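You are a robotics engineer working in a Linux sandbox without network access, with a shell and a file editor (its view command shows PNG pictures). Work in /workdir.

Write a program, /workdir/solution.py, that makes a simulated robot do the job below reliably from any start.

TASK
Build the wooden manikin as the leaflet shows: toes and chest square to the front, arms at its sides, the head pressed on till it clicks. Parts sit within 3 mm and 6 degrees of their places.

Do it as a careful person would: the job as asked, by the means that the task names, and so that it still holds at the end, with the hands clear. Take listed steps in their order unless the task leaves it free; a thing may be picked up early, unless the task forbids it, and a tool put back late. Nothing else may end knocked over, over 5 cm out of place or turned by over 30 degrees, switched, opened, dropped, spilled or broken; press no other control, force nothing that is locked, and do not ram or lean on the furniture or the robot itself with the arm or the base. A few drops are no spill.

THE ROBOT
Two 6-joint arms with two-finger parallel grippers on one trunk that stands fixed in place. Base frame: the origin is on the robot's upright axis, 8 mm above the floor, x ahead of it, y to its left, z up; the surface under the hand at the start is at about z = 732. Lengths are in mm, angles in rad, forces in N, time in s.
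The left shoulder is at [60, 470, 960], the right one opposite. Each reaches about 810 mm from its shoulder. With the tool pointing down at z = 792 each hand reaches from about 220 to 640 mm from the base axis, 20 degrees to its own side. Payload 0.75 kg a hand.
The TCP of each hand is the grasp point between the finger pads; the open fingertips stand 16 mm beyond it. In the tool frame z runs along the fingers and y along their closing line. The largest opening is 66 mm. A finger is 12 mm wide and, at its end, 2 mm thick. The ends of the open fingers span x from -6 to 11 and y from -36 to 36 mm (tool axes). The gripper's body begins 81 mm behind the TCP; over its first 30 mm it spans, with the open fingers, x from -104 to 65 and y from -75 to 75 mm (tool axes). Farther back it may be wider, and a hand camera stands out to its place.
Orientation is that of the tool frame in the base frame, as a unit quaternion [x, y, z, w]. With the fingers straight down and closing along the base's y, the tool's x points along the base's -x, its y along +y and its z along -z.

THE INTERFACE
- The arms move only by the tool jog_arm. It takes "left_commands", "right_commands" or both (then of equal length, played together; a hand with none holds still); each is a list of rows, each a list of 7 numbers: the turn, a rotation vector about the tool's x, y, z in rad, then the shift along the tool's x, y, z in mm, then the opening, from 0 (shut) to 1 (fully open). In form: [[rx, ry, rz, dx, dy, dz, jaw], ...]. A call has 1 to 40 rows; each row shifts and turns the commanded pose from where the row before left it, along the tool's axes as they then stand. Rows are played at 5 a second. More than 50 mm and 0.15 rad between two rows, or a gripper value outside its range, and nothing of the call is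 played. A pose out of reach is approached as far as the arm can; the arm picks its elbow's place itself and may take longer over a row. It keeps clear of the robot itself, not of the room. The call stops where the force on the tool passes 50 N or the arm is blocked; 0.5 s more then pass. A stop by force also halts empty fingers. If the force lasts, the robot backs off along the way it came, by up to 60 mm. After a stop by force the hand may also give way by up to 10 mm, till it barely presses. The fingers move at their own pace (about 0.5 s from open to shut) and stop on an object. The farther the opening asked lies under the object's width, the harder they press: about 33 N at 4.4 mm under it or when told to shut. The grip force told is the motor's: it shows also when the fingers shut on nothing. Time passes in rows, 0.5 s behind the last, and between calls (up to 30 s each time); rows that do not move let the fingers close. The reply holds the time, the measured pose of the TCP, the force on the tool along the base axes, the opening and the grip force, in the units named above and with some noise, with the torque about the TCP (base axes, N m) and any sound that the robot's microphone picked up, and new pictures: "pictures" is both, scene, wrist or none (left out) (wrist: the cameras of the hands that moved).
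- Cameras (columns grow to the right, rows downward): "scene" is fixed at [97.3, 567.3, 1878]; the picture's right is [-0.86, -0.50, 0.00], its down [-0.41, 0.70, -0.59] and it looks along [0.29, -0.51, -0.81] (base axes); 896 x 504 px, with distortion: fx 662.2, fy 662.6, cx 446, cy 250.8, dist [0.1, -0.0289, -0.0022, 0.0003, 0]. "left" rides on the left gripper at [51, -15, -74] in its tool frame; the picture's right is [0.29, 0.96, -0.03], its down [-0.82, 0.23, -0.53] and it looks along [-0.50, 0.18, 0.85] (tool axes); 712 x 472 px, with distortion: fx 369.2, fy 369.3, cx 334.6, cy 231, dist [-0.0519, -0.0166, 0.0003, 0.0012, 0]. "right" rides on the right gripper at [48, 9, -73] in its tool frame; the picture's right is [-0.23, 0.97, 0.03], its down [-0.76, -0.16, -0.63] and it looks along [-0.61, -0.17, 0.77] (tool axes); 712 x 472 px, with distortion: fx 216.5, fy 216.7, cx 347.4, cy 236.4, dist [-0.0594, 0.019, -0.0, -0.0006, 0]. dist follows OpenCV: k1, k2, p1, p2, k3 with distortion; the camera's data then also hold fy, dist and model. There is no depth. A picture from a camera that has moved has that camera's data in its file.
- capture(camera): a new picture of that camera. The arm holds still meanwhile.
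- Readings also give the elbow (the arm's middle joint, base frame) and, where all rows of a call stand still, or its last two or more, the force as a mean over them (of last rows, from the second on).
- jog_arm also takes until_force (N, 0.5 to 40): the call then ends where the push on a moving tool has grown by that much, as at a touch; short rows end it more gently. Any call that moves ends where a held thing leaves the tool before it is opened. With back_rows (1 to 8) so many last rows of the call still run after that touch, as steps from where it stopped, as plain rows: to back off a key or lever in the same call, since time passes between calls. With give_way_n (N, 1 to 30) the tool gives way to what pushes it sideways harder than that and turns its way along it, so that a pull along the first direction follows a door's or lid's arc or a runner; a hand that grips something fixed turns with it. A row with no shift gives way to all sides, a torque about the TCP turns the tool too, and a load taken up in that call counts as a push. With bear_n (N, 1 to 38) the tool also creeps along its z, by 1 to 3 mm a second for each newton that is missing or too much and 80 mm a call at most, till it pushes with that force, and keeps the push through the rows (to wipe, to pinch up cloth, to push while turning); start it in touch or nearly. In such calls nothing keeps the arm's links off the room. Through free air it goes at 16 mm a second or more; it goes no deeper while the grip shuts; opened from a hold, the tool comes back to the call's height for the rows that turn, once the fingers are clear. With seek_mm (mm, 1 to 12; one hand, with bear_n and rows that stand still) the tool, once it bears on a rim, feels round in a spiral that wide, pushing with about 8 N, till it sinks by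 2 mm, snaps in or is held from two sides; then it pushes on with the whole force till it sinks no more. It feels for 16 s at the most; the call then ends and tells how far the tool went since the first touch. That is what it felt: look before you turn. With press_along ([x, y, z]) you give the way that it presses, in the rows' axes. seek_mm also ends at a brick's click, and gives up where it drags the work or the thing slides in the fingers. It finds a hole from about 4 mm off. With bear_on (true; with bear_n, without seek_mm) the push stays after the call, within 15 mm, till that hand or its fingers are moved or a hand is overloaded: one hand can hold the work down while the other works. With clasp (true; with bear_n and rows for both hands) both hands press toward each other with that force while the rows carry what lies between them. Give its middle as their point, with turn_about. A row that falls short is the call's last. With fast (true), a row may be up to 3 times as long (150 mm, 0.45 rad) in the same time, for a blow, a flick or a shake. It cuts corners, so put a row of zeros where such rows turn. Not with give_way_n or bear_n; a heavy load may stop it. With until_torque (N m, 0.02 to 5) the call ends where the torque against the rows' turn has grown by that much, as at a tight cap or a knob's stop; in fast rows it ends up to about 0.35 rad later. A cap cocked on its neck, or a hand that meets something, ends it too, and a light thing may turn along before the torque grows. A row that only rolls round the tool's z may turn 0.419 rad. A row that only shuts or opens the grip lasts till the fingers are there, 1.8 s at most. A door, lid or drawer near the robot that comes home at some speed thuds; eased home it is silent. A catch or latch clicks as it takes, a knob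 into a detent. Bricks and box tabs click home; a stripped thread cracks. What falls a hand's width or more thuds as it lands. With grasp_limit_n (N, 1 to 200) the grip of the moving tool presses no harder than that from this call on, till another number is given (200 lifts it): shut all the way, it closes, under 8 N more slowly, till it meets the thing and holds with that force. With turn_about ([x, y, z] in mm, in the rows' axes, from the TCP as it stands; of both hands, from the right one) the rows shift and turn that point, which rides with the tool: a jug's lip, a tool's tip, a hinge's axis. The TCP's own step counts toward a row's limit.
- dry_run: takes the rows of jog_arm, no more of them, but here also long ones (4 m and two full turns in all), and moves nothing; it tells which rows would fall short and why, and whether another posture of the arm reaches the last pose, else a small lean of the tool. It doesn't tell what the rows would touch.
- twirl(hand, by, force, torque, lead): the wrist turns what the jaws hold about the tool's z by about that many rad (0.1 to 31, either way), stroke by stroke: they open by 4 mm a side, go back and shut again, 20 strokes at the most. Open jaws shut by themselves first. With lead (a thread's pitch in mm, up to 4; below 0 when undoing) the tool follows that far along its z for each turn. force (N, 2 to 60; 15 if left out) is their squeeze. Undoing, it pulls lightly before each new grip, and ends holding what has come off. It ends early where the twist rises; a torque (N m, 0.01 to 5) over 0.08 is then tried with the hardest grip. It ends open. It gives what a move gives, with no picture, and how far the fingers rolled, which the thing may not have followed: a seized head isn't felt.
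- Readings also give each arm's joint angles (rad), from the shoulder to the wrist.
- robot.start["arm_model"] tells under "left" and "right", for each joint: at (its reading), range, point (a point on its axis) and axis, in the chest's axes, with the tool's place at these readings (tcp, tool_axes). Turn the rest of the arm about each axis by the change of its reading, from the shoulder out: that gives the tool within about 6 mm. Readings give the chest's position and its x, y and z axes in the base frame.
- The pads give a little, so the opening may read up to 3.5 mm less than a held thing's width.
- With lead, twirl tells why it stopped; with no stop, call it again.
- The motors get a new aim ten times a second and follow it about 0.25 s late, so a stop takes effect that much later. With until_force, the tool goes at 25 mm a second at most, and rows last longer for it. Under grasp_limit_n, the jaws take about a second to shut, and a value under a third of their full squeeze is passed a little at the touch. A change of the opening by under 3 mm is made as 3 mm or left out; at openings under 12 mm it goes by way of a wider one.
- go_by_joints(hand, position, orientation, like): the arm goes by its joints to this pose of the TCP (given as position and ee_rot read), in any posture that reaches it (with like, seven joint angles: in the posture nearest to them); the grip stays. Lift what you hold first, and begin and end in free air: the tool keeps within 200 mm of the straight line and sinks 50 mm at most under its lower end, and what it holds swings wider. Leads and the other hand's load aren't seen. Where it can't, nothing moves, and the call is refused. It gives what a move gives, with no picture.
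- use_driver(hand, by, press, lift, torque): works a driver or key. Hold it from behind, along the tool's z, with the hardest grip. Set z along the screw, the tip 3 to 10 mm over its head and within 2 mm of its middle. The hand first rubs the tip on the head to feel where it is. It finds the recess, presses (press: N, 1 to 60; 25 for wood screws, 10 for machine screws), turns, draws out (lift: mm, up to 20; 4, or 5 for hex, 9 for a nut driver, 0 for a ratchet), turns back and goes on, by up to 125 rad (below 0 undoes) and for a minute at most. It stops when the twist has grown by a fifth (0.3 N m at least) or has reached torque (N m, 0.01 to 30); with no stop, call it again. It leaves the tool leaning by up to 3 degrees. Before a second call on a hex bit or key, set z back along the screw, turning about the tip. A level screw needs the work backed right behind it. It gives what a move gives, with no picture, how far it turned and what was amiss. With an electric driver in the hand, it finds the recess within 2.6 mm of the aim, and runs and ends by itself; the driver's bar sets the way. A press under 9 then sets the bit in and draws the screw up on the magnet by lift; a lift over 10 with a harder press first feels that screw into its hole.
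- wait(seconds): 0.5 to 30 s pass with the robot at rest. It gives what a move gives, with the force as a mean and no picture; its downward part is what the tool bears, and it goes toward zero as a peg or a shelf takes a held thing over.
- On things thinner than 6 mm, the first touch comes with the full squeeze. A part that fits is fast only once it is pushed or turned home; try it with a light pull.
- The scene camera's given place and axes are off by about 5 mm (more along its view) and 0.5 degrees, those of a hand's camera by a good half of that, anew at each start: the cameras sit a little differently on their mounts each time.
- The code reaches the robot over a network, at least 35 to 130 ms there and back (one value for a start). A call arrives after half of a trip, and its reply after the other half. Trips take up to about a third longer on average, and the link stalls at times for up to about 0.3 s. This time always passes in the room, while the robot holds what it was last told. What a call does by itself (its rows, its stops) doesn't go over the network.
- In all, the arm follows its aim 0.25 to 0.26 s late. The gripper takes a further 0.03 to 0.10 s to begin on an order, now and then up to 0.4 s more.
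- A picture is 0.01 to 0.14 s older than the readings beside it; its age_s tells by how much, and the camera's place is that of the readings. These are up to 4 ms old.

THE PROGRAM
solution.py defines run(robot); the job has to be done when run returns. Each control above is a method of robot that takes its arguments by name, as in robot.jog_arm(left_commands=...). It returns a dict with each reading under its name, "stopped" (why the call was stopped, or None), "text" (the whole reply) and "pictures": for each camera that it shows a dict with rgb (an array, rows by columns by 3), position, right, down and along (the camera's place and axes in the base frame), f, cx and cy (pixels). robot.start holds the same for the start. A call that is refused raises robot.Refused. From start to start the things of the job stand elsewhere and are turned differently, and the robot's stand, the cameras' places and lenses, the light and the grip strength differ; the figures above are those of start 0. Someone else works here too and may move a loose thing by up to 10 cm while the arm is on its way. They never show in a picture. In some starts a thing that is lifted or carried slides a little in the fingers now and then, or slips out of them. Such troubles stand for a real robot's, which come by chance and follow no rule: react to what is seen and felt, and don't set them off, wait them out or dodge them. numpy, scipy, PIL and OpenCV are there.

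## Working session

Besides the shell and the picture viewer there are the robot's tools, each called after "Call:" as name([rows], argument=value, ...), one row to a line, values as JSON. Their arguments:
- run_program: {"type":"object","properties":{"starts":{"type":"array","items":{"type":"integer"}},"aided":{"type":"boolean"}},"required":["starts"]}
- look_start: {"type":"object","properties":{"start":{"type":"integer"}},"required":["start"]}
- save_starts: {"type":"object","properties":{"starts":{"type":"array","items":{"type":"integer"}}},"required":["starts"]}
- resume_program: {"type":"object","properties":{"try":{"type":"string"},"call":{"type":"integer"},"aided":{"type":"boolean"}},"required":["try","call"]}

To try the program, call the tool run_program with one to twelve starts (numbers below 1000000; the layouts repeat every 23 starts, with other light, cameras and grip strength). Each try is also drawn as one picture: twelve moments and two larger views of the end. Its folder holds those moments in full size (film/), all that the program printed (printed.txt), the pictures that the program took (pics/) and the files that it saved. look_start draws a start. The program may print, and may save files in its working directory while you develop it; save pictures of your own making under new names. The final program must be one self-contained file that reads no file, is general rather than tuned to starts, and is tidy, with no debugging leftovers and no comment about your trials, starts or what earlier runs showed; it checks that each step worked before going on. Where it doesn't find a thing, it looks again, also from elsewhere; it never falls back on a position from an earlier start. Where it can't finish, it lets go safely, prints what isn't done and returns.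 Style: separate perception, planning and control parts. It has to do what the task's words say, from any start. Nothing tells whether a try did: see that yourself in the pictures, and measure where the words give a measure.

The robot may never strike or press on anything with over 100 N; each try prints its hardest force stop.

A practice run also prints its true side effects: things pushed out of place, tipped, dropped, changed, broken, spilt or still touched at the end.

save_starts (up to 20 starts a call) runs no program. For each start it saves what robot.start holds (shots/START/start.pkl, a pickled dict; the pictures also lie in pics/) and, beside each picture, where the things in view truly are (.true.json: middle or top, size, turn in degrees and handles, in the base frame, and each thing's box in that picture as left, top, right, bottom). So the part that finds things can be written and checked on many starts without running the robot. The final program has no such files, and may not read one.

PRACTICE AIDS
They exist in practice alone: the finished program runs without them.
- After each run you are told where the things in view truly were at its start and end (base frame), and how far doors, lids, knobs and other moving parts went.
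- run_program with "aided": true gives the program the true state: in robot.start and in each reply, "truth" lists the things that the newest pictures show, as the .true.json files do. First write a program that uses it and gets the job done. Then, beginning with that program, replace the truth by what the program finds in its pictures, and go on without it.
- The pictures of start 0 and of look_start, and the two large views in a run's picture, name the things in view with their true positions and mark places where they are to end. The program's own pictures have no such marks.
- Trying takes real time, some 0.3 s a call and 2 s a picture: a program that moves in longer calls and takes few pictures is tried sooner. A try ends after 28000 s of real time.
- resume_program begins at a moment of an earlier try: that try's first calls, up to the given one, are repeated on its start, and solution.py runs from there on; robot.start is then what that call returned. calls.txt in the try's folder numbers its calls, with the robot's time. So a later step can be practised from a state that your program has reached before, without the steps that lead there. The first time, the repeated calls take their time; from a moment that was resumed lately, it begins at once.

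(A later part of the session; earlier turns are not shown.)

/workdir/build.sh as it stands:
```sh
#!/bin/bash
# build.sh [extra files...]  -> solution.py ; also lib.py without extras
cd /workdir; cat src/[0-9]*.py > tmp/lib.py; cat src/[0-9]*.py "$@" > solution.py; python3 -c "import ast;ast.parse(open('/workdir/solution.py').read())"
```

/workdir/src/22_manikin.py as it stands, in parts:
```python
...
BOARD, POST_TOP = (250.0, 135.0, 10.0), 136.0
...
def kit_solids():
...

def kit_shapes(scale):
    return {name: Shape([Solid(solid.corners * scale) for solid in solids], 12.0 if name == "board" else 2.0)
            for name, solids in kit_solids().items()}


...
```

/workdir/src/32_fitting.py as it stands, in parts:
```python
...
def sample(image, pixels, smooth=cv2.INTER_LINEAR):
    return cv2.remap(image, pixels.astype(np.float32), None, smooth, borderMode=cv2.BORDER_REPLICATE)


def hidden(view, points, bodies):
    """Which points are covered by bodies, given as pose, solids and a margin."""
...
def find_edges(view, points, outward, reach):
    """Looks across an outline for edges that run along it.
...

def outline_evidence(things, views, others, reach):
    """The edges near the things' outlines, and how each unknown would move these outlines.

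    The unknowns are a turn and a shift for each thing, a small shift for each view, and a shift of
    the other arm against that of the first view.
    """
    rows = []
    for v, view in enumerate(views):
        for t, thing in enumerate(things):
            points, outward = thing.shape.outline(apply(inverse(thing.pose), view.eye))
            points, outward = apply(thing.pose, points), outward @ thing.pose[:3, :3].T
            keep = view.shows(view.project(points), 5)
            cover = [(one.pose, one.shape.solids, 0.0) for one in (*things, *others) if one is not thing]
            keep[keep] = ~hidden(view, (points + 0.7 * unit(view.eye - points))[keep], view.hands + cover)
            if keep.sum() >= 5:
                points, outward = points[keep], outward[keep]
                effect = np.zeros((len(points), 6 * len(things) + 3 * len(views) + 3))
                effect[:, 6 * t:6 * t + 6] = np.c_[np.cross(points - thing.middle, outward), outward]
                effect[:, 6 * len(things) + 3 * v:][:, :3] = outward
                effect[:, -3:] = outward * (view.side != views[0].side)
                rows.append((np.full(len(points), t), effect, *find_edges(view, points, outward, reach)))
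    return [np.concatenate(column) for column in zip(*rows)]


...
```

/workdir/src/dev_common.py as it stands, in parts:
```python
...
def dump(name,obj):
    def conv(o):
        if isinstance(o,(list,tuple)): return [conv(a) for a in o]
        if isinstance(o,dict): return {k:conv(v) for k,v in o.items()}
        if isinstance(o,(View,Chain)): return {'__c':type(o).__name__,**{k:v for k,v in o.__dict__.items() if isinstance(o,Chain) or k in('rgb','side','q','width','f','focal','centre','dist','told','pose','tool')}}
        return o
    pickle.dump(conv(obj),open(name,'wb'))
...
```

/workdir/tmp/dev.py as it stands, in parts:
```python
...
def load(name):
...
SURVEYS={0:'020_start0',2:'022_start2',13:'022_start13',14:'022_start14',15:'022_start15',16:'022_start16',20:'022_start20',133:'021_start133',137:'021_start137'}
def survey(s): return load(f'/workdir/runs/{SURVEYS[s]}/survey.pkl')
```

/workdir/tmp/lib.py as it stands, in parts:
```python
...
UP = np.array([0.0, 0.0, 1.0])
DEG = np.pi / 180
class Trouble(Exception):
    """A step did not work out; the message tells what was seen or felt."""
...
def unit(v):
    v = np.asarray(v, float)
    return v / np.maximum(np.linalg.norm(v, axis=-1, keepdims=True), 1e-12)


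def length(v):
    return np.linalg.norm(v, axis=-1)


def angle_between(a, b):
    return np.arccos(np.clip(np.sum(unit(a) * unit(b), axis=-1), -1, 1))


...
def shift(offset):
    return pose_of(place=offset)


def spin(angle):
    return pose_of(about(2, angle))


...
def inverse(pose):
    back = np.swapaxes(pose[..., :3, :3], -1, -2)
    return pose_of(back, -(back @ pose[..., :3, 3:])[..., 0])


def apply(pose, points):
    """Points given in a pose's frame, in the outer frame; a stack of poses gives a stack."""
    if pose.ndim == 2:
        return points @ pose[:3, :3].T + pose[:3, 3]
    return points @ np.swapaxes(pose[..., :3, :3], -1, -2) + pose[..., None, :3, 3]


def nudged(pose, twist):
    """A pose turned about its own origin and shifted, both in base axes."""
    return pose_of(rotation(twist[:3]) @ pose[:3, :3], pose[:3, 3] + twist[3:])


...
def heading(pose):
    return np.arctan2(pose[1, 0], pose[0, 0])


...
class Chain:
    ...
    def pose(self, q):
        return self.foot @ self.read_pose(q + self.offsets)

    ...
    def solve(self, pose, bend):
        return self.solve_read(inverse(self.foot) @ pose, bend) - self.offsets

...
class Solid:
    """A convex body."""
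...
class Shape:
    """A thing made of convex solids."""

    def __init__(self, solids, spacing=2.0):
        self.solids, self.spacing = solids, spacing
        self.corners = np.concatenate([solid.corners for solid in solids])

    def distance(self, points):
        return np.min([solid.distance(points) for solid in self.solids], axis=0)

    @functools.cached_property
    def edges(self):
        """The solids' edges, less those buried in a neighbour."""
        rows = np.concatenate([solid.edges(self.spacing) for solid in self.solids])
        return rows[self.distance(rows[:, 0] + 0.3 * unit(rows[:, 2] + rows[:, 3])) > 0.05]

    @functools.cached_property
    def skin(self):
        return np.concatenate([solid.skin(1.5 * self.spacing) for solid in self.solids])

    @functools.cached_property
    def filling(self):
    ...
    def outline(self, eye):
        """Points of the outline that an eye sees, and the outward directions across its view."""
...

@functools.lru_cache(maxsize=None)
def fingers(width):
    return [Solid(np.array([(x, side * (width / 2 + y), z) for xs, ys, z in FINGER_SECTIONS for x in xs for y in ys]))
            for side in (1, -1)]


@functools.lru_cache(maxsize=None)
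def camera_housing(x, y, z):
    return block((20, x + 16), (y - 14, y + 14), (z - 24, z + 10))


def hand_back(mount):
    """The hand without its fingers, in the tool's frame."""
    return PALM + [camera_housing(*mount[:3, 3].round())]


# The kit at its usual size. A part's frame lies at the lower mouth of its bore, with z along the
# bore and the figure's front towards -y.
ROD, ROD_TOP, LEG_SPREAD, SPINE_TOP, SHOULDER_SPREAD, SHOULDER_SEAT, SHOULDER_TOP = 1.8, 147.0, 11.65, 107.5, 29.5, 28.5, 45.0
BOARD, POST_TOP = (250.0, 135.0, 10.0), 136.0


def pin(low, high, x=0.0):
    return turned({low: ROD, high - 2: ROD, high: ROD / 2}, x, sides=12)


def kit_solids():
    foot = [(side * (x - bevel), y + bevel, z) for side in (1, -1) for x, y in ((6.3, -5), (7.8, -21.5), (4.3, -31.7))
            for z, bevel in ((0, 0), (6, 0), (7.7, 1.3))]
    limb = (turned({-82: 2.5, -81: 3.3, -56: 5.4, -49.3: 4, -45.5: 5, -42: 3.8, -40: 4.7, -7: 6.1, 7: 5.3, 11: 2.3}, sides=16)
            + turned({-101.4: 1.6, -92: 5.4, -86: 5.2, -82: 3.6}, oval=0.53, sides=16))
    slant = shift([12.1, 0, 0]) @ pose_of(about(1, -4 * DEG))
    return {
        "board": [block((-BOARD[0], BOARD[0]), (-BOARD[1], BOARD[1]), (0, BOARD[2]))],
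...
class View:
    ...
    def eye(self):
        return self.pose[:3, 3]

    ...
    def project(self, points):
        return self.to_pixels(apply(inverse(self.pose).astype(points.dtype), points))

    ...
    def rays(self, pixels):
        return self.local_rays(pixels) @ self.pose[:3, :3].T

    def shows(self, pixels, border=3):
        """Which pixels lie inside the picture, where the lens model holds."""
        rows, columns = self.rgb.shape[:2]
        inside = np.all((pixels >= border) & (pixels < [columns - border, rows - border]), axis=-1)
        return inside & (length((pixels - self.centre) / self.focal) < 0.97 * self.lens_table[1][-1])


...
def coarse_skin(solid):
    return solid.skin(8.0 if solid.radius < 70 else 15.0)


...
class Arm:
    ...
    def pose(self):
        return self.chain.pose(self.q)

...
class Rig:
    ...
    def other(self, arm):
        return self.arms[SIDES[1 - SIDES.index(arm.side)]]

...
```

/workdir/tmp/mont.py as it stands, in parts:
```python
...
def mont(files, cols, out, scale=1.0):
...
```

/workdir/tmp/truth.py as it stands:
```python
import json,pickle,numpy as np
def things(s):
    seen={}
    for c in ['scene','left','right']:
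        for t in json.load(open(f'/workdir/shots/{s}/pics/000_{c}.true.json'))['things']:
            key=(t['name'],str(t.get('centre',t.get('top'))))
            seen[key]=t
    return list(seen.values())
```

View /workdir/tmp/m1.png

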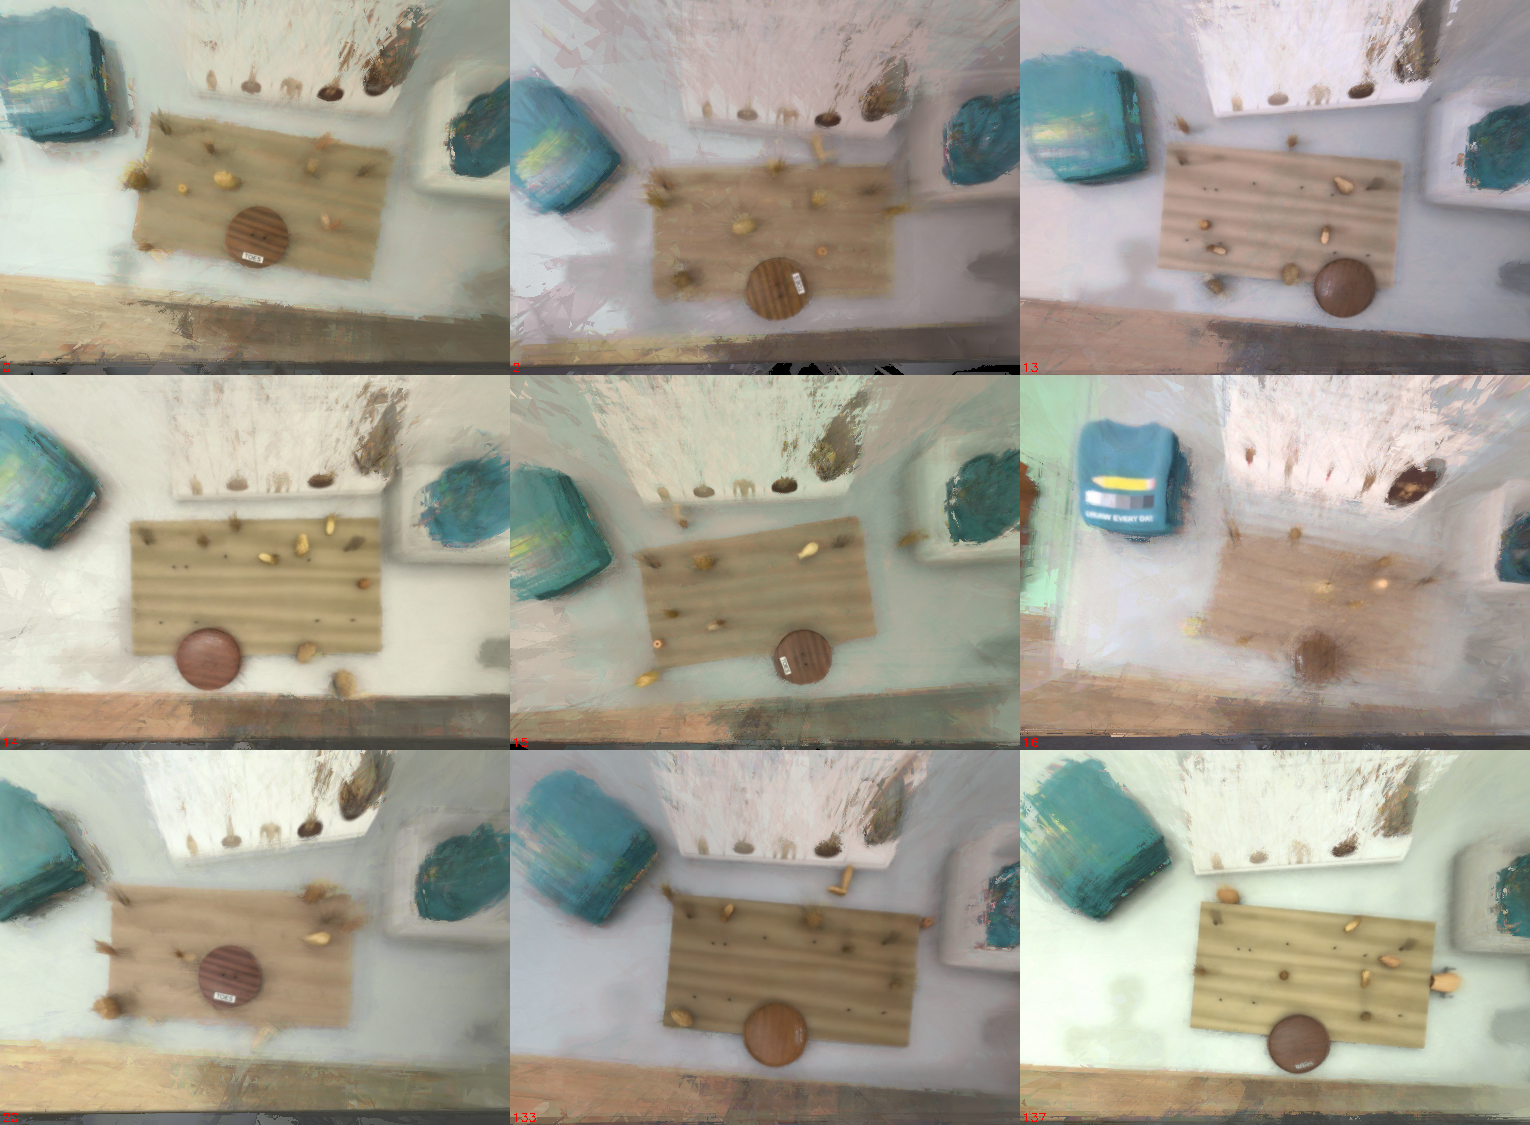

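```bash
cd /workdir && python3 - <<'E'
p='src/32_fitting.py';s=open(p).read()
a=s.index('def outline_evidence')
s=s[:a]+'''def doubt(tilt=0.0, turn=0.0, aside=0.0, height=0.0, size=0.0):
    """How far a thing may be off in each of its seven unknowns."""
    return np.array([tilt, tilt, turn, aside, aside, height, size])


def outline_evidence(things, views, others, reach):
    """The edges near the things' outlines, and how each unknown would move these outlines.

    After the things' own unknowns come a small shift for each view and a shift of the other arm
    against the arm that took the first view.
    """
    rows, own = [], 7 * len(things)
    for v, view in enumerate(views):
        for t, thing in enumerate(things):
            points, outward = thing.shape.outline(apply(inverse(thing.pose), view.eye))
            points, outward = apply(thing.pose, points), outward @ thing.pose[:3, :3].T
            keep = view.shows(view.project(points), 5)
            cover = [(one.pose, one.shape.solids, 0.0) for one in (*things, *others) if one is not thing]
            keep[keep] = ~hidden(view, (points + 1.5 * unit(view.eye - points))[keep], view.hands + cover)
            if keep.sum() >= 5:
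                levers, outward = points[keep] - thing.middle, outward[keep]
                effect = np.zeros((len(levers), own + 3 * len(views) + 3))
                effect[:, 7 * t:7 * t + 7] = np.c_[np.cross(levers, outward), outward, np.sum(levers * outward, axis=1)]
                effect[:, own + 3 * v:own + 3 * v + 3] = outward
                effect[:, -3:] = outward * (view.side != views[0].side)
                rows.append((np.full(len(levers), t), effect, *find_edges(view, points[keep], outward, reach)))
    return [np.concatenate(column) for column in zip(*rows)]


def fit(doubts, views, others=(), reaches=(5.0, 2.0)):
    """Moves things, given with their doubts, till their outlines lie on edges in the views.

    Notes each one's support. The other things only count as covering them.
    """
    things, own = list(doubts), 7 * len(doubts)
    spread = np.r_[np.ravel(list(doubts.values())), np.full(3 * len(views), 0.35), np.full(3, 0.8)]
    total, chance = np.zeros(len(spread)), np.random.default_rng(0)
    for reach in reaches:
        for thing in things:
            thing.support = 0.0
        evidence = outline_evidence(things, views, [one for one in others if one not in doubts], reach)
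        if not evidence:
            return
        owner, effect, offsets, strength, pixel = evidence
        effect, sharp = effect * spread, np.hypot(0.5 * pixel, 0.3)
        guesses = np.zeros((1 if reach < 3 else 16, len(spread)))
        guesses[1:, :own] = chance.normal(size=(len(guesses) - 1, own))
        for blur in np.linspace(0.3 * reach, 0, 8).tolist() + [0, 0]:
            width = np.hypot(sharp, blur)
            match = strength * np.exp(-0.5 * ((offsets - (guesses @ effect.T)[..., None]) / width[:, None]) ** 2)
            share = 0.3 * match / ((0.1 + match.sum(axis=2)) * width ** 2)[..., None]
            guesses = np.array([np.linalg.solve((effect.T * one.sum(axis=1)) @ effect + np.eye(len(spread)),
                                                (one * offsets).sum(axis=1) @ effect - total) for one in share])
        best = np.argmax(0.3 * np.log(0.1 + match.sum(axis=2)).sum(axis=1) - 0.5 * length(guesses + total) ** 2)
        total[:own] += guesses[best, :own]
        for t, thing in enumerate(things):
            thing.adjust((guesses[best] * spread)[7 * t:7 * t + 7])
            thing.support = match[best, owner == t].max(axis=1).sum() / max(np.sum(owner == t), 20)


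'''
open(p,'w').write(s)
p='src/22_manikin.py';s=open(p).read()
a=s.index('def kit_shapes')
s=s[:a]+'''@functools.lru_cache(maxsize=None)
def kit_shape(name, scale):
    return Shape([Solid(solid.corners * scale) for solid in KIT[name]], 16.0 if name == "board" else 2.0)


@dataclass(eq=False)
class Thing:
    """A thing of the kit, where it is, and how much of its outline the pictures last bore out."""
    name: str
    scale: float
    pose: np.ndarray
    support: float = 0.0

    @property
    def shape(self):
        return kit_shape(self.name, self.scale)

    @property
    def middle(self):
        return apply(self.pose, self.shape.solids[0].middle)

    def at(self, *point):
        """The thing's frame, moved to a point that is given at the kit's usual size."""
        return self.pose @ shift(np.multiply(point, self.scale))

    def adjust(self, change):
        pivot = shift(self.middle)
        self.pose = (nudged(pivot, change[:6]) @ inverse(pivot) @ self.pose
                     @ shift(-change[6] * self.shape.solids[0].middle))
        self.scale *= 1 + change[6]


'''
s=s.replace('''    }


@functools''','''    }


KIT = kit_solids()


@functools''')
open(p,'w').write(s)
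E
cat > src/34_finding.py <<'E'
# ======================================================================================
# Perception: finding the things
# ======================================================================================

WORK_X, WORK_Y, WORK_Z = (180.0, 800.0), (-520.0, 360.0), (700.0, 800.0)


def map_points(step, height=0.0):
    x, y = np.meshgrid(np.arange(*WORK_X, step), np.arange(*WORK_Y, step), indexing="ij")
    return np.stack([x, y, np.full_like(x, height)], axis=-1).astype(np.float32)


def colours(view):
    """Brightness, warmth and pinkness of each pixel, as logarithms; NaN on the black robot."""
    rgb = cv2.blur(view.rgb.astype(np.float32), (3, 3))
    red, green, blue = np.log(rgb + 8).transpose(2, 0, 1)
    out = np.stack([(red + green + blue) / 3, red - blue, red + blue - 2 * green], axis=-1)
    robot = cv2.morphologyEx((rgb.max(axis=2) < 45).astype(np.uint8), cv2.MORPH_OPEN, np.ones((9, 9)))
    for finger in fingers(round(view.width)):
        pixels = view.project(apply(view.tool, coarse_skin(finger)))
        cv2.fillConvexPoly(robot, cv2.convexHull(pixels[length(pixels) < 1500].astype(np.int32)), 1)
    out[cv2.dilate(robot, np.ones((7, 7))) > 0] = np.nan
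    return out


def gather(view, image, points):
    """What an image made from a view holds at a grid of points; NaN outside the picture."""
    pixels = view.project(points)
    values = sample(image, pixels)
    values[~view.shows(pixels)] = np.nan
    return values


def quantile(stack, share, least=3):
    """A quantile over the first axis that skips NaN; it is NaN where too few values are left."""
    stack = np.sort(stack, axis=0)
    count = np.isfinite(stack).sum(axis=0)
    value = np.take_along_axis(stack, np.round(share * np.maximum(count - 1, 0)).astype(int)[None], axis=0)[0]
    return np.where(count >= least, value, np.nan)


def best_views(views, point, count):
    """The views that show a point largest, from directions that differ."""
    left = [view for view in views if view.shows(view.project(point), 25) and not hidden(view, point[None], view.hands)[0]]
    chosen = []
    while left and len(chosen) < count:
        def merit(view):
            apart = min([angle_between(view.eye - point, other.eye - point) for other in chosen], default=1.0)
            return min(apart, 0.5) * view.f / length(view.eye - point)
        chosen.append(max(left, key=merit))
        left.remove(chosen[-1])
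    return chosen


def find_board(views):
    """The board is the warm rectangle at the height where all views agree on the colours."""
    warmth = [colours(view)[..., 1].copy() for view in views]

    def stack(step, height):
        return np.array([gather(view, image, map_points(step, height)) for view, image in zip(views, warmth)])

    def rectangle(height, yaws, scales):
        level = np.nan_to_num(quantile(stack(4.0, height), 0.5)).astype(np.float32)
        found = []
        for yaw in yaws:
            axes = np.stack(np.meshgrid(*[np.arange(-520, 520, 4.0)] * 2, [0.0], indexing="ij"), axis=-1)[:, :, 0]
            points = apply(shift([np.mean(WORK_X), np.mean(WORK_Y), height]) @ spin(yaw), axes)
            upright = sample(level, (points[..., 1::-1] - [WORK_Y[0], WORK_X[0]]) / 4)
            for scale in scales:
                size = 2 * np.round(np.array(BOARD[1::-1]) * scale / 4 - 0.5).astype(int) + 1
                inner, whole, outer = (cv2.boxFilter(upright, -1, tuple(size + grow), normalize=False) for grow in (-4, 0, 4))
                contrast = (whole - inner) / (size.sum() - 4) - (outer - whole) / (size.sum() + 4)
                found.append((contrast.max(), yaw, scale, points.reshape(-1, 3)[contrast.argmax()]))
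        return max(found, key=lambda entry: entry[0])

    scales = np.arange(0.88, 1.13, 0.016)
    _, yaw, _, _ = rectangle(np.mean(WORK_Z), np.arange(-np.pi, 0, 2 * DEG), scales[::3])
    _, yaw, scale, top = max((rectangle(height, yaw + np.arange(-2, 3) * DEG, scales) for height in np.arange(*WORK_Z, 7.0)),
                             key=lambda entry: entry[0])
    board = Thing("board", scale, shift(top - UP * BOARD[2] * scale) @ spin(yaw))
    fit({board: doubt(0.005, 0.01, 3, 4, 0.015)}, views, reaches=(10.0, 2.9))
    if board.support < 0.35:
        raise Trouble("the board is not seen")
    return board


E
./build.sh; cd tmp; cat > h3.py <<'E'
from dev import *
from truth import things
for s in SURVEYS:
    V,L,A=survey(s);t0=time.time()
    try: b=find_board(V)
    except Trouble as e: print(s,e);continue
    T=[t for t in things(s if s<100 else s%23) if 'board' in t['name']][0]
    print(s,b.pose[:3,3]-np.array(T['centre'])+UP*T['size'][2]/2,b.pose[:2,2]*1000,round(heading(b.pose)/DEG-T['yaw'],1),round(b.scale*500,1),T['size'],round(b.support,2),round(time.time()-t0,1))
    pickle.dump(b,open(f'board{s}.pkl','wb'))
E
python3 h3.py
```

```text
0 [ 6.75 -5.25 -0.1 ] [-3.47 -3.53] -0.4 512.9 [513.0, 277.0, 139.0] 0.72 3.8
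2 [2.82 3.22 2.64] [-9.4  -0.16] 0.9 512.6 [512.0, 277.0, 139.0] 0.67 3.9
13 [ 1.3   3.41 -1.6 ] [ 1.37 -1.07] 0.1 478.8 [479.0, 259.0, 130.0] 0.68 3.8
14 [ 3.72  0.5  -1.66] [1.75 2.07] -0.2 505.8 [505.0, 273.0, 137.0] 0.67 3.7
15 the board is not seen
16 [-1.7   4.09 -1.21] [0.31 0.31] 0.4 500.3 [500.0, 270.0, 136.0] 0.69 3.6
20 [ 0.65  1.89 -2.82] [ 3.68 -0.26] 0.5 514.6 [515.0, 278.0, 140.0] 0.75 3.5
133 [-0.06  1.96 -1.38] [ 1.71 -0.94] 0.2 498.9 [499.0, 269.0, 136.0] 0.7 3.6
137 [ 5.44 -0.35 -0.62] [ 0.24 -1.96] -0.0 472.9 [473.0, 255.0, 129.0] 0.76 3.5
```

```bash
cd /workdir/tmp; cat > h4.py <<'E'
from dev import *
ims=[]
for s in (15,2,16):
    V,L,A=survey(s)
    C=[colours(v) for v in V]
    st=np.array([gather(v,c,map_points(2,742)) for v,c in zip(V,C)])
    m=quantile(st,.5)[...,1]
    off=np.nanmedian((st[...,1]-m).reshape(len(V),-1),axis=1);print(off)
    m2=quantile(st[...,1]-off[:,None,None],.5)
    ims+=[cv2.applyColorMap(np.clip(np.nan_to_num(x)[::-1,::-1]*250+60,0,255).astype(np.uint8),cv2.COLORMAP_TURBO) for x in(m,m2)]
mont(ims[::2]+ims[1::2],3,'m1.png')
V,L,A=survey(15)
F=lib.fit
def f(d,*a,**k):
    b=list(d)[0];print(b.pose[:3,3],heading(b.pose)/DEG,b.scale);F(d,*a,**k);print(b.pose[:3,3],b.scale,b.support)
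lib.fit=f
find_board(V)
E
python3 h4.py 2>&1 | cut -c1-250
```

```text
[-0.04 -0.03 -0.01 -0.01 -0.01 -0.04 -0.03 -0.11 -0.13 -0.06 -0.02 -0.04 -0.02 -0.08 -0.03 -0.08 -0.02  0.11  0.1   0.06  0.04  0.14  0.01  0.04  0.05  0.03  0.01  0.01
  0.07  0.01  0.01  0.06  0.1   0.1   0.05]
[ 0.02  0.02  0.02  0.01  0.02  0.02  0.    0.02  0.04  0.02  0.01  0.01  0.01  0.02  0.02  0.03  0.02 -0.07 -0.07 -0.05 -0.07 -0.07 -0.05 -0.06 -0.06 -0.06 -0.04 -0.02
 -0.06 -0.04 -0.04 -0.06 -0.07 -0.04 -0.04]
[ 0.03  0.02  0.02  0.01  0.02  0.03  0.01  0.03  0.05  0.02  0.01  0.02  0.01  0.02  0.02  0.02  0.02 -0.09 -0.09 -0.06 -0.08 -0.09 -0.05 -0.04 -0.05 -0.07 -0.05 -0.05
 -0.07 -0.06 -0.04 -0.08 -0.11 -0.07 -0.07]
[-26.   172.   752.44] -180.0 1.056
[-28.87 171.4  749.67] 1.0590950854184473 0.08270077380691271
Traceback (most recent call last):
  File "/workdir/tmp/h4.py", line 17, in <module>
    find_board(V)
    ~~~~~~~~~~^^^
  File "/workdir/tmp/lib.py", line 786, in find_board
    raise Trouble("the board is not seen")
lib.Trouble: the board is not seen
```

View /workdir/tmp/m1.png

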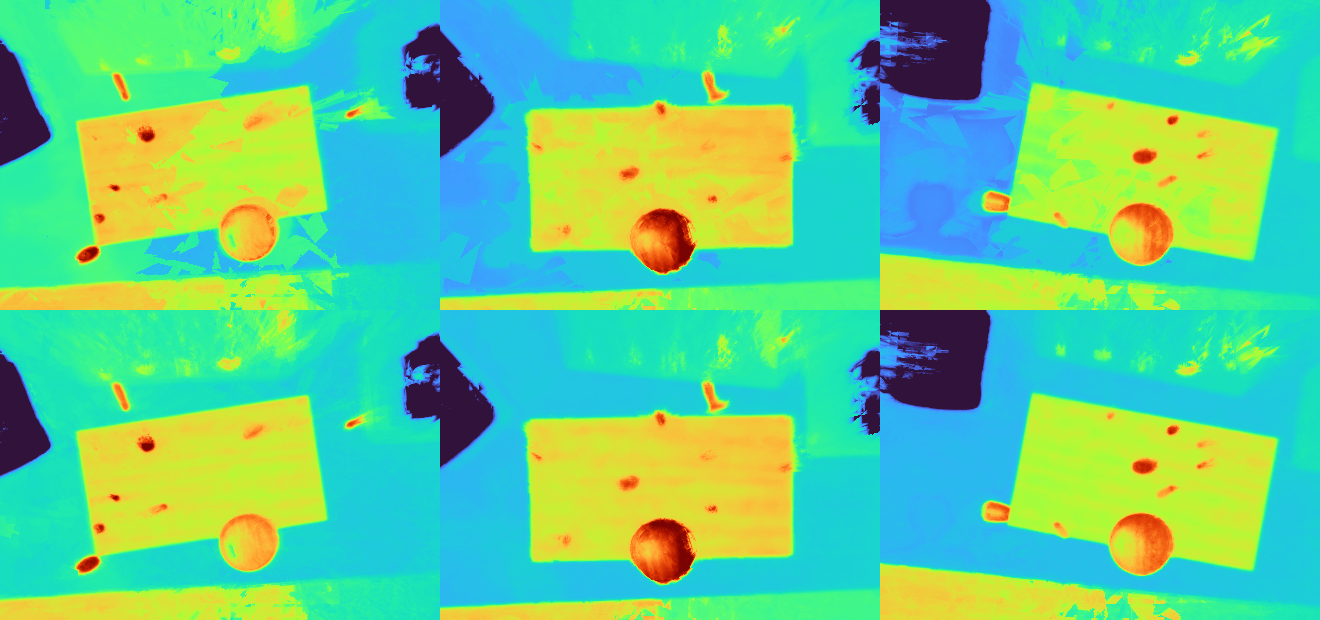

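```bash
cd /workdir && cat > src/34_finding.py <<'E'
# ======================================================================================
# Perception: finding the things
# ======================================================================================

WORK_X, WORK_Y, WORK_Z = (180.0, 800.0), (-520.0, 360.0), (700.0, 800.0)


def map_points(step, height=0.0, x=WORK_X, y=WORK_Y):
    return np.stack(np.meshgrid(np.arange(*x, step), np.arange(*y, step), [height], indexing="ij"), axis=-1)[:, :, 0]


def quantile(stack, share, least=3):
    """A quantile over the first axis that skips NaN; it is NaN where too few values are left."""
    stack = np.sort(stack, axis=0)
    count = np.isfinite(stack).sum(axis=0)
    value = np.take_along_axis(stack, np.round(share * np.maximum(count - 1, 0)).astype(int)[None], axis=0)[0]
    return np.where(count >= least, value, np.nan)


def best_views(views, point, count):
    """The views that show a point largest, from directions that differ."""
    left = [view for view in views if view.shows(view.project(point), 25) and not hidden(view, point[None], view.hands)[0]]
    chosen = []

    def merit(view):
        apart = min([angle_between(view.eye - point, other.eye - point) for other in chosen], default=1.0)
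        return min(apart, 0.5) * view.f / length(view.eye - point)

    while left and len(chosen) < count:
        chosen.append(max(left, key=merit))
        left.remove(chosen[-1])
    return chosen


def silhouette(view, pose, solids):
    mask = np.zeros(view.rgb.shape[:2], np.uint8)
    grid = np.stack(np.meshgrid(np.arange(0.5, mask.shape[1], 2), np.arange(0.5, mask.shape[0], 2)), axis=-1)
    far = view.eye + 2000 * view.rays(grid).reshape(-1, 3)
    covered = hidden(view, far, [(pose, solids, 0.0)]).reshape(grid.shape[:2])
    return cv2.resize(covered.astype(np.uint8), mask.shape[::-1], interpolation=cv2.INTER_NEAREST)


def tones(rgb):
    """Brightness, warmth and pinkness, as logarithms."""
    red, green, blue = np.moveaxis(np.log(rgb.astype(np.float32) + 8), -1, 0)
    return np.stack([(red + green + blue) / 3, red - blue, red + blue - 2 * green], axis=-1)


class Survey:
    """Views of the work area from all sides, with their colours matched to one another."""

    def __init__(self, views):
        self.views = views
        self.clear = {view: self.clear_of_robot(view) for view in views}
        self.casts = dict.fromkeys(views, 0.0)
        stack = self.tones_at(map_points(8.0, np.mean(WORK_Z)), views)
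        gaps = (stack - quantile(stack, 0.5)).reshape(len(views), -1, 3)
        self.casts = dict(zip(views, np.nan_to_num(quantile(gaps.swapaxes(0, 1), 0.5))))

    @staticmethod
    def clear_of_robot(view):
        robot = cv2.morphologyEx((view.rgb.max(axis=2) < 45).astype(np.uint8), cv2.MORPH_OPEN, np.ones((9, 9)))
        for finger in fingers(round(view.width)):
            pixels = view.project(apply(view.tool, coarse_skin(finger)))
            cv2.fillConvexPoly(robot, cv2.convexHull(pixels[length(pixels) < 1500].astype(np.int32)), 1)
        return 1 - cv2.dilate(robot, np.ones((7, 7)))

    def gather(self, view, image, points):
        """What an image made from a view holds at a grid of points; NaN where the view can't tell."""
        pixels = view.project(points.astype(np.float32))
        values = sample(image, pixels).astype(np.float32)
        values[~view.shows(pixels) | (sample(self.clear[view], pixels) == 0)] = np.nan
        return values

    def tones_at(self, points, views):
        return np.array([tones(self.gather(view, cv2.blur(view.rgb, (3, 3)), points)) - self.casts[view] for view in views])

    def top_view(self, points):
        return quantile(self.tones_at(points, self.views), 0.5)


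def find_board(survey):
    """The board is a warm rectangle on the grey table, sharpest at its true height."""
    def rectangle(height, yaws, scales):
        warmth = np.nan_to_num(survey.top_view(map_points(4.0, height))[..., 1])
        warmth = np.clip(warmth, *np.quantile(warmth, [0.3, 0.95])).astype(np.float32)
        found = []
        for yaw in yaws:
            points = apply(shift([np.mean(WORK_X), np.mean(WORK_Y), height]) @ spin(yaw),
                           map_points(4.0, 0, (-520, 520), (-400, 400)))
            upright = sample(warmth, (points[..., 1::-1] - [WORK_Y[0], WORK_X[0]]) / 4)
            for scale in scales:
                size = 2 * np.round(np.array(BOARD[1::-1]) * scale / 4 - 0.5).astype(int) + 1
                inner, whole, outer = (cv2.boxFilter(upright, -1, tuple(size + grow), normalize=False) for grow in (-4, 0, 4))
                contrast = (whole - inner) / (size.sum() - 4) - (outer - whole) / (size.sum() + 4)
                contrast = contrast[60:-60, 35:-35]
                found.append((contrast.max(), yaw, scale, points[60:-60, 35:-35].reshape(-1, 3)[contrast.argmax()]))
        return max(found, key=lambda entry: entry[0])

    scales = np.arange(0.88, 1.13, 0.016)
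    _, yaw, _, _ = rectangle(np.mean(WORK_Z), np.arange(-np.pi, 0, 2 * DEG), scales[::3])
    _, yaw, scale, top = max((rectangle(height, yaw + np.arange(-2, 3) * DEG, scales) for height in np.arange(*WORK_Z, 7.0)),
                             key=lambda entry: entry[0])
    board = Thing("board", scale, shift(top - UP * BOARD[2] * scale) @ spin(yaw))
    fit({board: doubt(0.005, 0.01, 3, 4, 0.015)}, survey.views, reaches=(10.0, 2.9))
    if board.support < 0.35:
        raise Trouble("the board is not seen")
    return board


E
./build.sh; cd tmp; cat > h3.py <<'E'
from dev import *
from truth import things
for s in SURVEYS:
    V,L,A=survey(s);t0=time.time()
    try: b=find_board(Survey(V))
    except Trouble as e: print(s,e);continue
    T=[t for t in things(s if s<100 else s%23) if 'board' in t['name']][0]
    print(s,b.pose[:3,3]-np.array(T['centre'])+UP*T['size'][2]/2,b.pose[:2,2]*1000,round(heading(b.pose)/DEG-T['yaw'],1),round(b.scale*500,1),T['size'],round(b.support,2),round(time.time()-t0,1))
    pickle.dump(b,open(f'board{s}.pkl','wb'))
E
python3 h3.py; cat > h4.py <<'E'
from dev import *
ims=[]
for s in (15,2,20,13):
    V,L,A=survey(s);b=pickle.load(open(f'board{s}.pkl','rb'));S=Survey(V)
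    v=best_views(V,b.middle,3)[2]
    P=apply(b.pose,map_points(1.3,10,(-290,290),(-170,170)))[:,::-1].swapaxes(0,1)
    T=S.tones_at(P,[v])[0];T=np.nan_to_num(T-np.nanmedian(T[40:-40,40:-40],axis=(0,1)))
    ims+=[sample(v.rgb,v.project(P))[...,::-1]]+[cv2.applyColorMap(np.clip(T[...,k]*g+128,0,255).astype(np.uint8),cv2.COLORMAP_TURBO) for k,g in((1,400),(2,600))]
mont(ims,3,'m1.png')
E
python3 h4.py
```

```text
0 [ 6.75 -5.22 -0.09] [-3.44 -3.53] -0.4 512.9 [513.0, 277.0, 139.0] 0.72 4.0
2 [2.82 3.22 2.64] [-9.4  -0.16] 0.9 512.6 [512.0, 277.0, 139.0] 0.67 4.0
13 [ 1.28  3.43 -1.53] [ 1.06 -0.92] 0.1 478.7 [479.0, 259.0, 130.0] 0.69 4.1
14 [ 3.72  0.5  -1.66] [1.75 2.07] -0.2 505.8 [505.0, 273.0, 137.0] 0.67 4.1
15 [ 3.98 -5.35  0.72] [-1.48 -0.66] -0.1 468.1 [468.0, 253.0, 127.0] 0.75 4.0
16 [-1.7   4.09 -1.21] [0.31 0.31] 0.4 500.3 [500.0, 270.0, 136.0] 0.69 4.2
20 [ 0.66  1.88 -2.84] [ 3.72 -0.25] 0.5 514.6 [515.0, 278.0, 140.0] 0.75 4.2
133 [-0.06  1.96 -1.38] [ 1.71 -0.94] 0.2 498.9 [499.0, 269.0, 136.0] 0.7 4.3
137 [ 5.44 -0.35 -0.62] [ 0.24 -1.96] -0.0 472.9 [473.0, 255.0, 129.0] 0.76 4.2
```

View /workdir/tmp/m1.png

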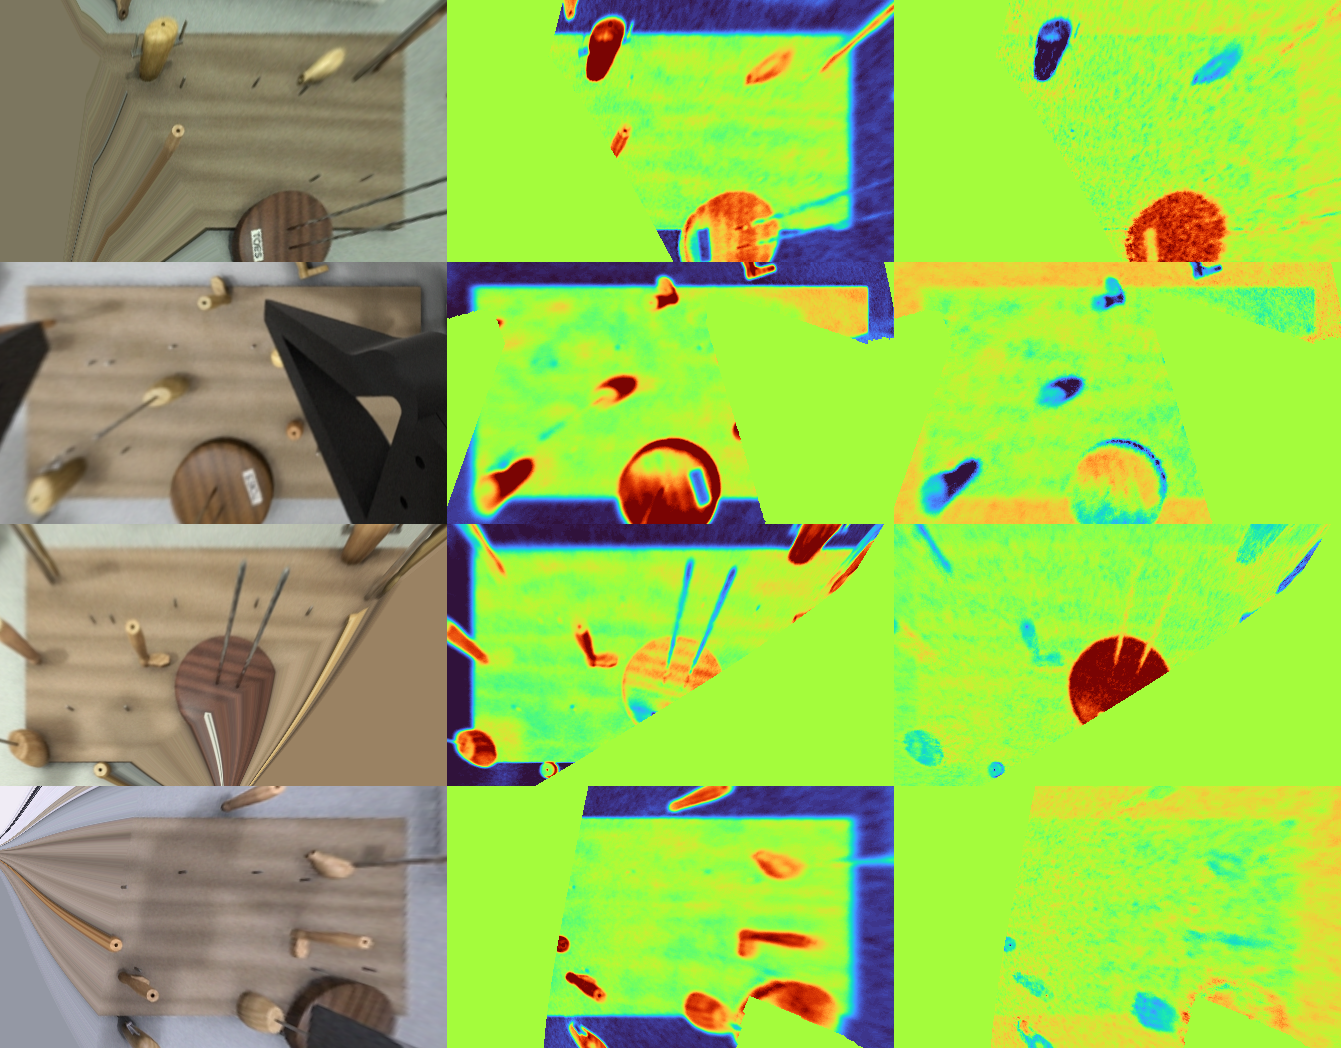

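```bash
cd /workdir/tmp; cat > h4.py <<'E'
from dev import *
from truth import things
for s in range(0,23,3):
    T=things(s);b=[t for t in T if 'board' in t['name']][0];k=b['size'][0]/500;B=shift(np.array(b['centre'])-UP*b['size'][2]/2)@spin(b['yaw']*DEG)
    print(s,[(apply(inverse(B),np.array(t['centre']))/k).round(0).tolist() for t in T if t['name'] in('manikin arm','manikin head')])
st=[]
for s in SURVEYS:
    V,L,A=survey(s);b=pickle.load(open(f'board{s}.pkl','rb'));S=Survey(V)
    P=apply(b.pose,b.scale*map_points(.5,14,(-250,250),(-135,135)))[:,::-1].swapaxes(0,1)
    T=S.top_view(P)[...,0].astype(np.float32);st.append(T-cv2.GaussianBlur(T,(0,0),10))
m=np.median(st,0);g=cv2.GaussianBlur(m,(0,0),2)
for y,x in zip(*np.nonzero((g==ndimage.minimum_filter(g,21))&(g<-.06))):
    if 10<x<990 and 10<y<530: print(x/2-250,134.5-y/2,round(g[y,x],2),[round(float(a[y,x]),1) for a in st])
E
python3 h4.py
```

```text
0 [[-211.0, 90.0, 77.0], [184.0, 70.0, 77.0], [83.0, 60.0, 32.0]]
3 [[-210.0, 91.0, 77.0], [185.0, 69.0, 77.0], [133.0, 67.0, 20.0]]
6 [[-211.0, 89.0, 77.0], [184.0, 71.0, 77.0], [58.0, 37.0, 21.0]]
9 [[-211.0, 89.0, 76.0], [184.0, 71.0, 76.0], [69.0, 50.0, 20.0]]
12 [[-211.0, 89.0, 77.0], [184.0, 71.0, 77.0], [125.0, 69.0, 21.0]]
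15 [[-211.0, 88.0, 76.0], [184.0, 71.0, 76.0], [120.0, 72.0, 20.0]]
18 [[-210.0, 91.0, 77.0], [184.0, 69.0, 77.0], [105.0, 49.0, 32.0]]
21 [[-211.0, 89.0, 77.0], [183.0, 72.0, 77.0], [134.0, 83.0, 21.0]]
-214.5 89.5 -0.22 [-0.3, -0.2, -0.3, -0.2, -0.3, -0.3, -0.2, -0.2, -0.3]
196.5 72.5 -0.07 [-0.1, -0.1, -0.1, -0.1, -0.1, -0.1, -0.1, -0.1, -0.1]
179.5 69.5 -0.19 [-0.2, -0.2, -0.2, -0.2, -0.2, -0.2, -0.2, -0.2, -0.2]
-60.0 59.5 -0.19 [-0.3, -0.2, -0.2, -0.2, -0.3, -0.3, -0.2, -0.2, -0.3]
40.0 59.5 -0.2 [-0.3, -0.2, -0.2, -0.2, -0.3, -0.2, -0.2, -0.2, -0.2]
105.0 50.0 -0.16 [-0.2, -0.1, -0.2, -0.2, -0.3, -0.1, -0.2, -0.1, -0.2]
-162.0 40.0 -0.18 [-0.2, -0.2, -0.2, -0.2, -0.2, -0.3, -0.2, -0.2, -0.2]
-138.0 40.0 -0.19 [-0.2, -0.2, -0.2, -0.2, -0.3, -0.3, -0.2, -0.2, -0.3]
-190.0 -70.0 -0.19 [-0.3, -0.0, -0.2, -0.2, -0.3, -0.3, -0.2, -0.2, -0.3]
-120.0 -70.0 -0.17 [-0.3, -0.2, -0.1, -0.1, -0.3, -0.2, -0.2, -0.2, -0.3]
190.0 -70.0 -0.18 [-0.2, -0.2, -0.2, -0.2, -0.3, -0.2, -0.2, -0.2, -0.3]
120.0 -70.5 -0.2 [-0.3, -0.2, -0.2, -0.2, -0.3, -0.2, -0.2, -0.2, -0.2]
```

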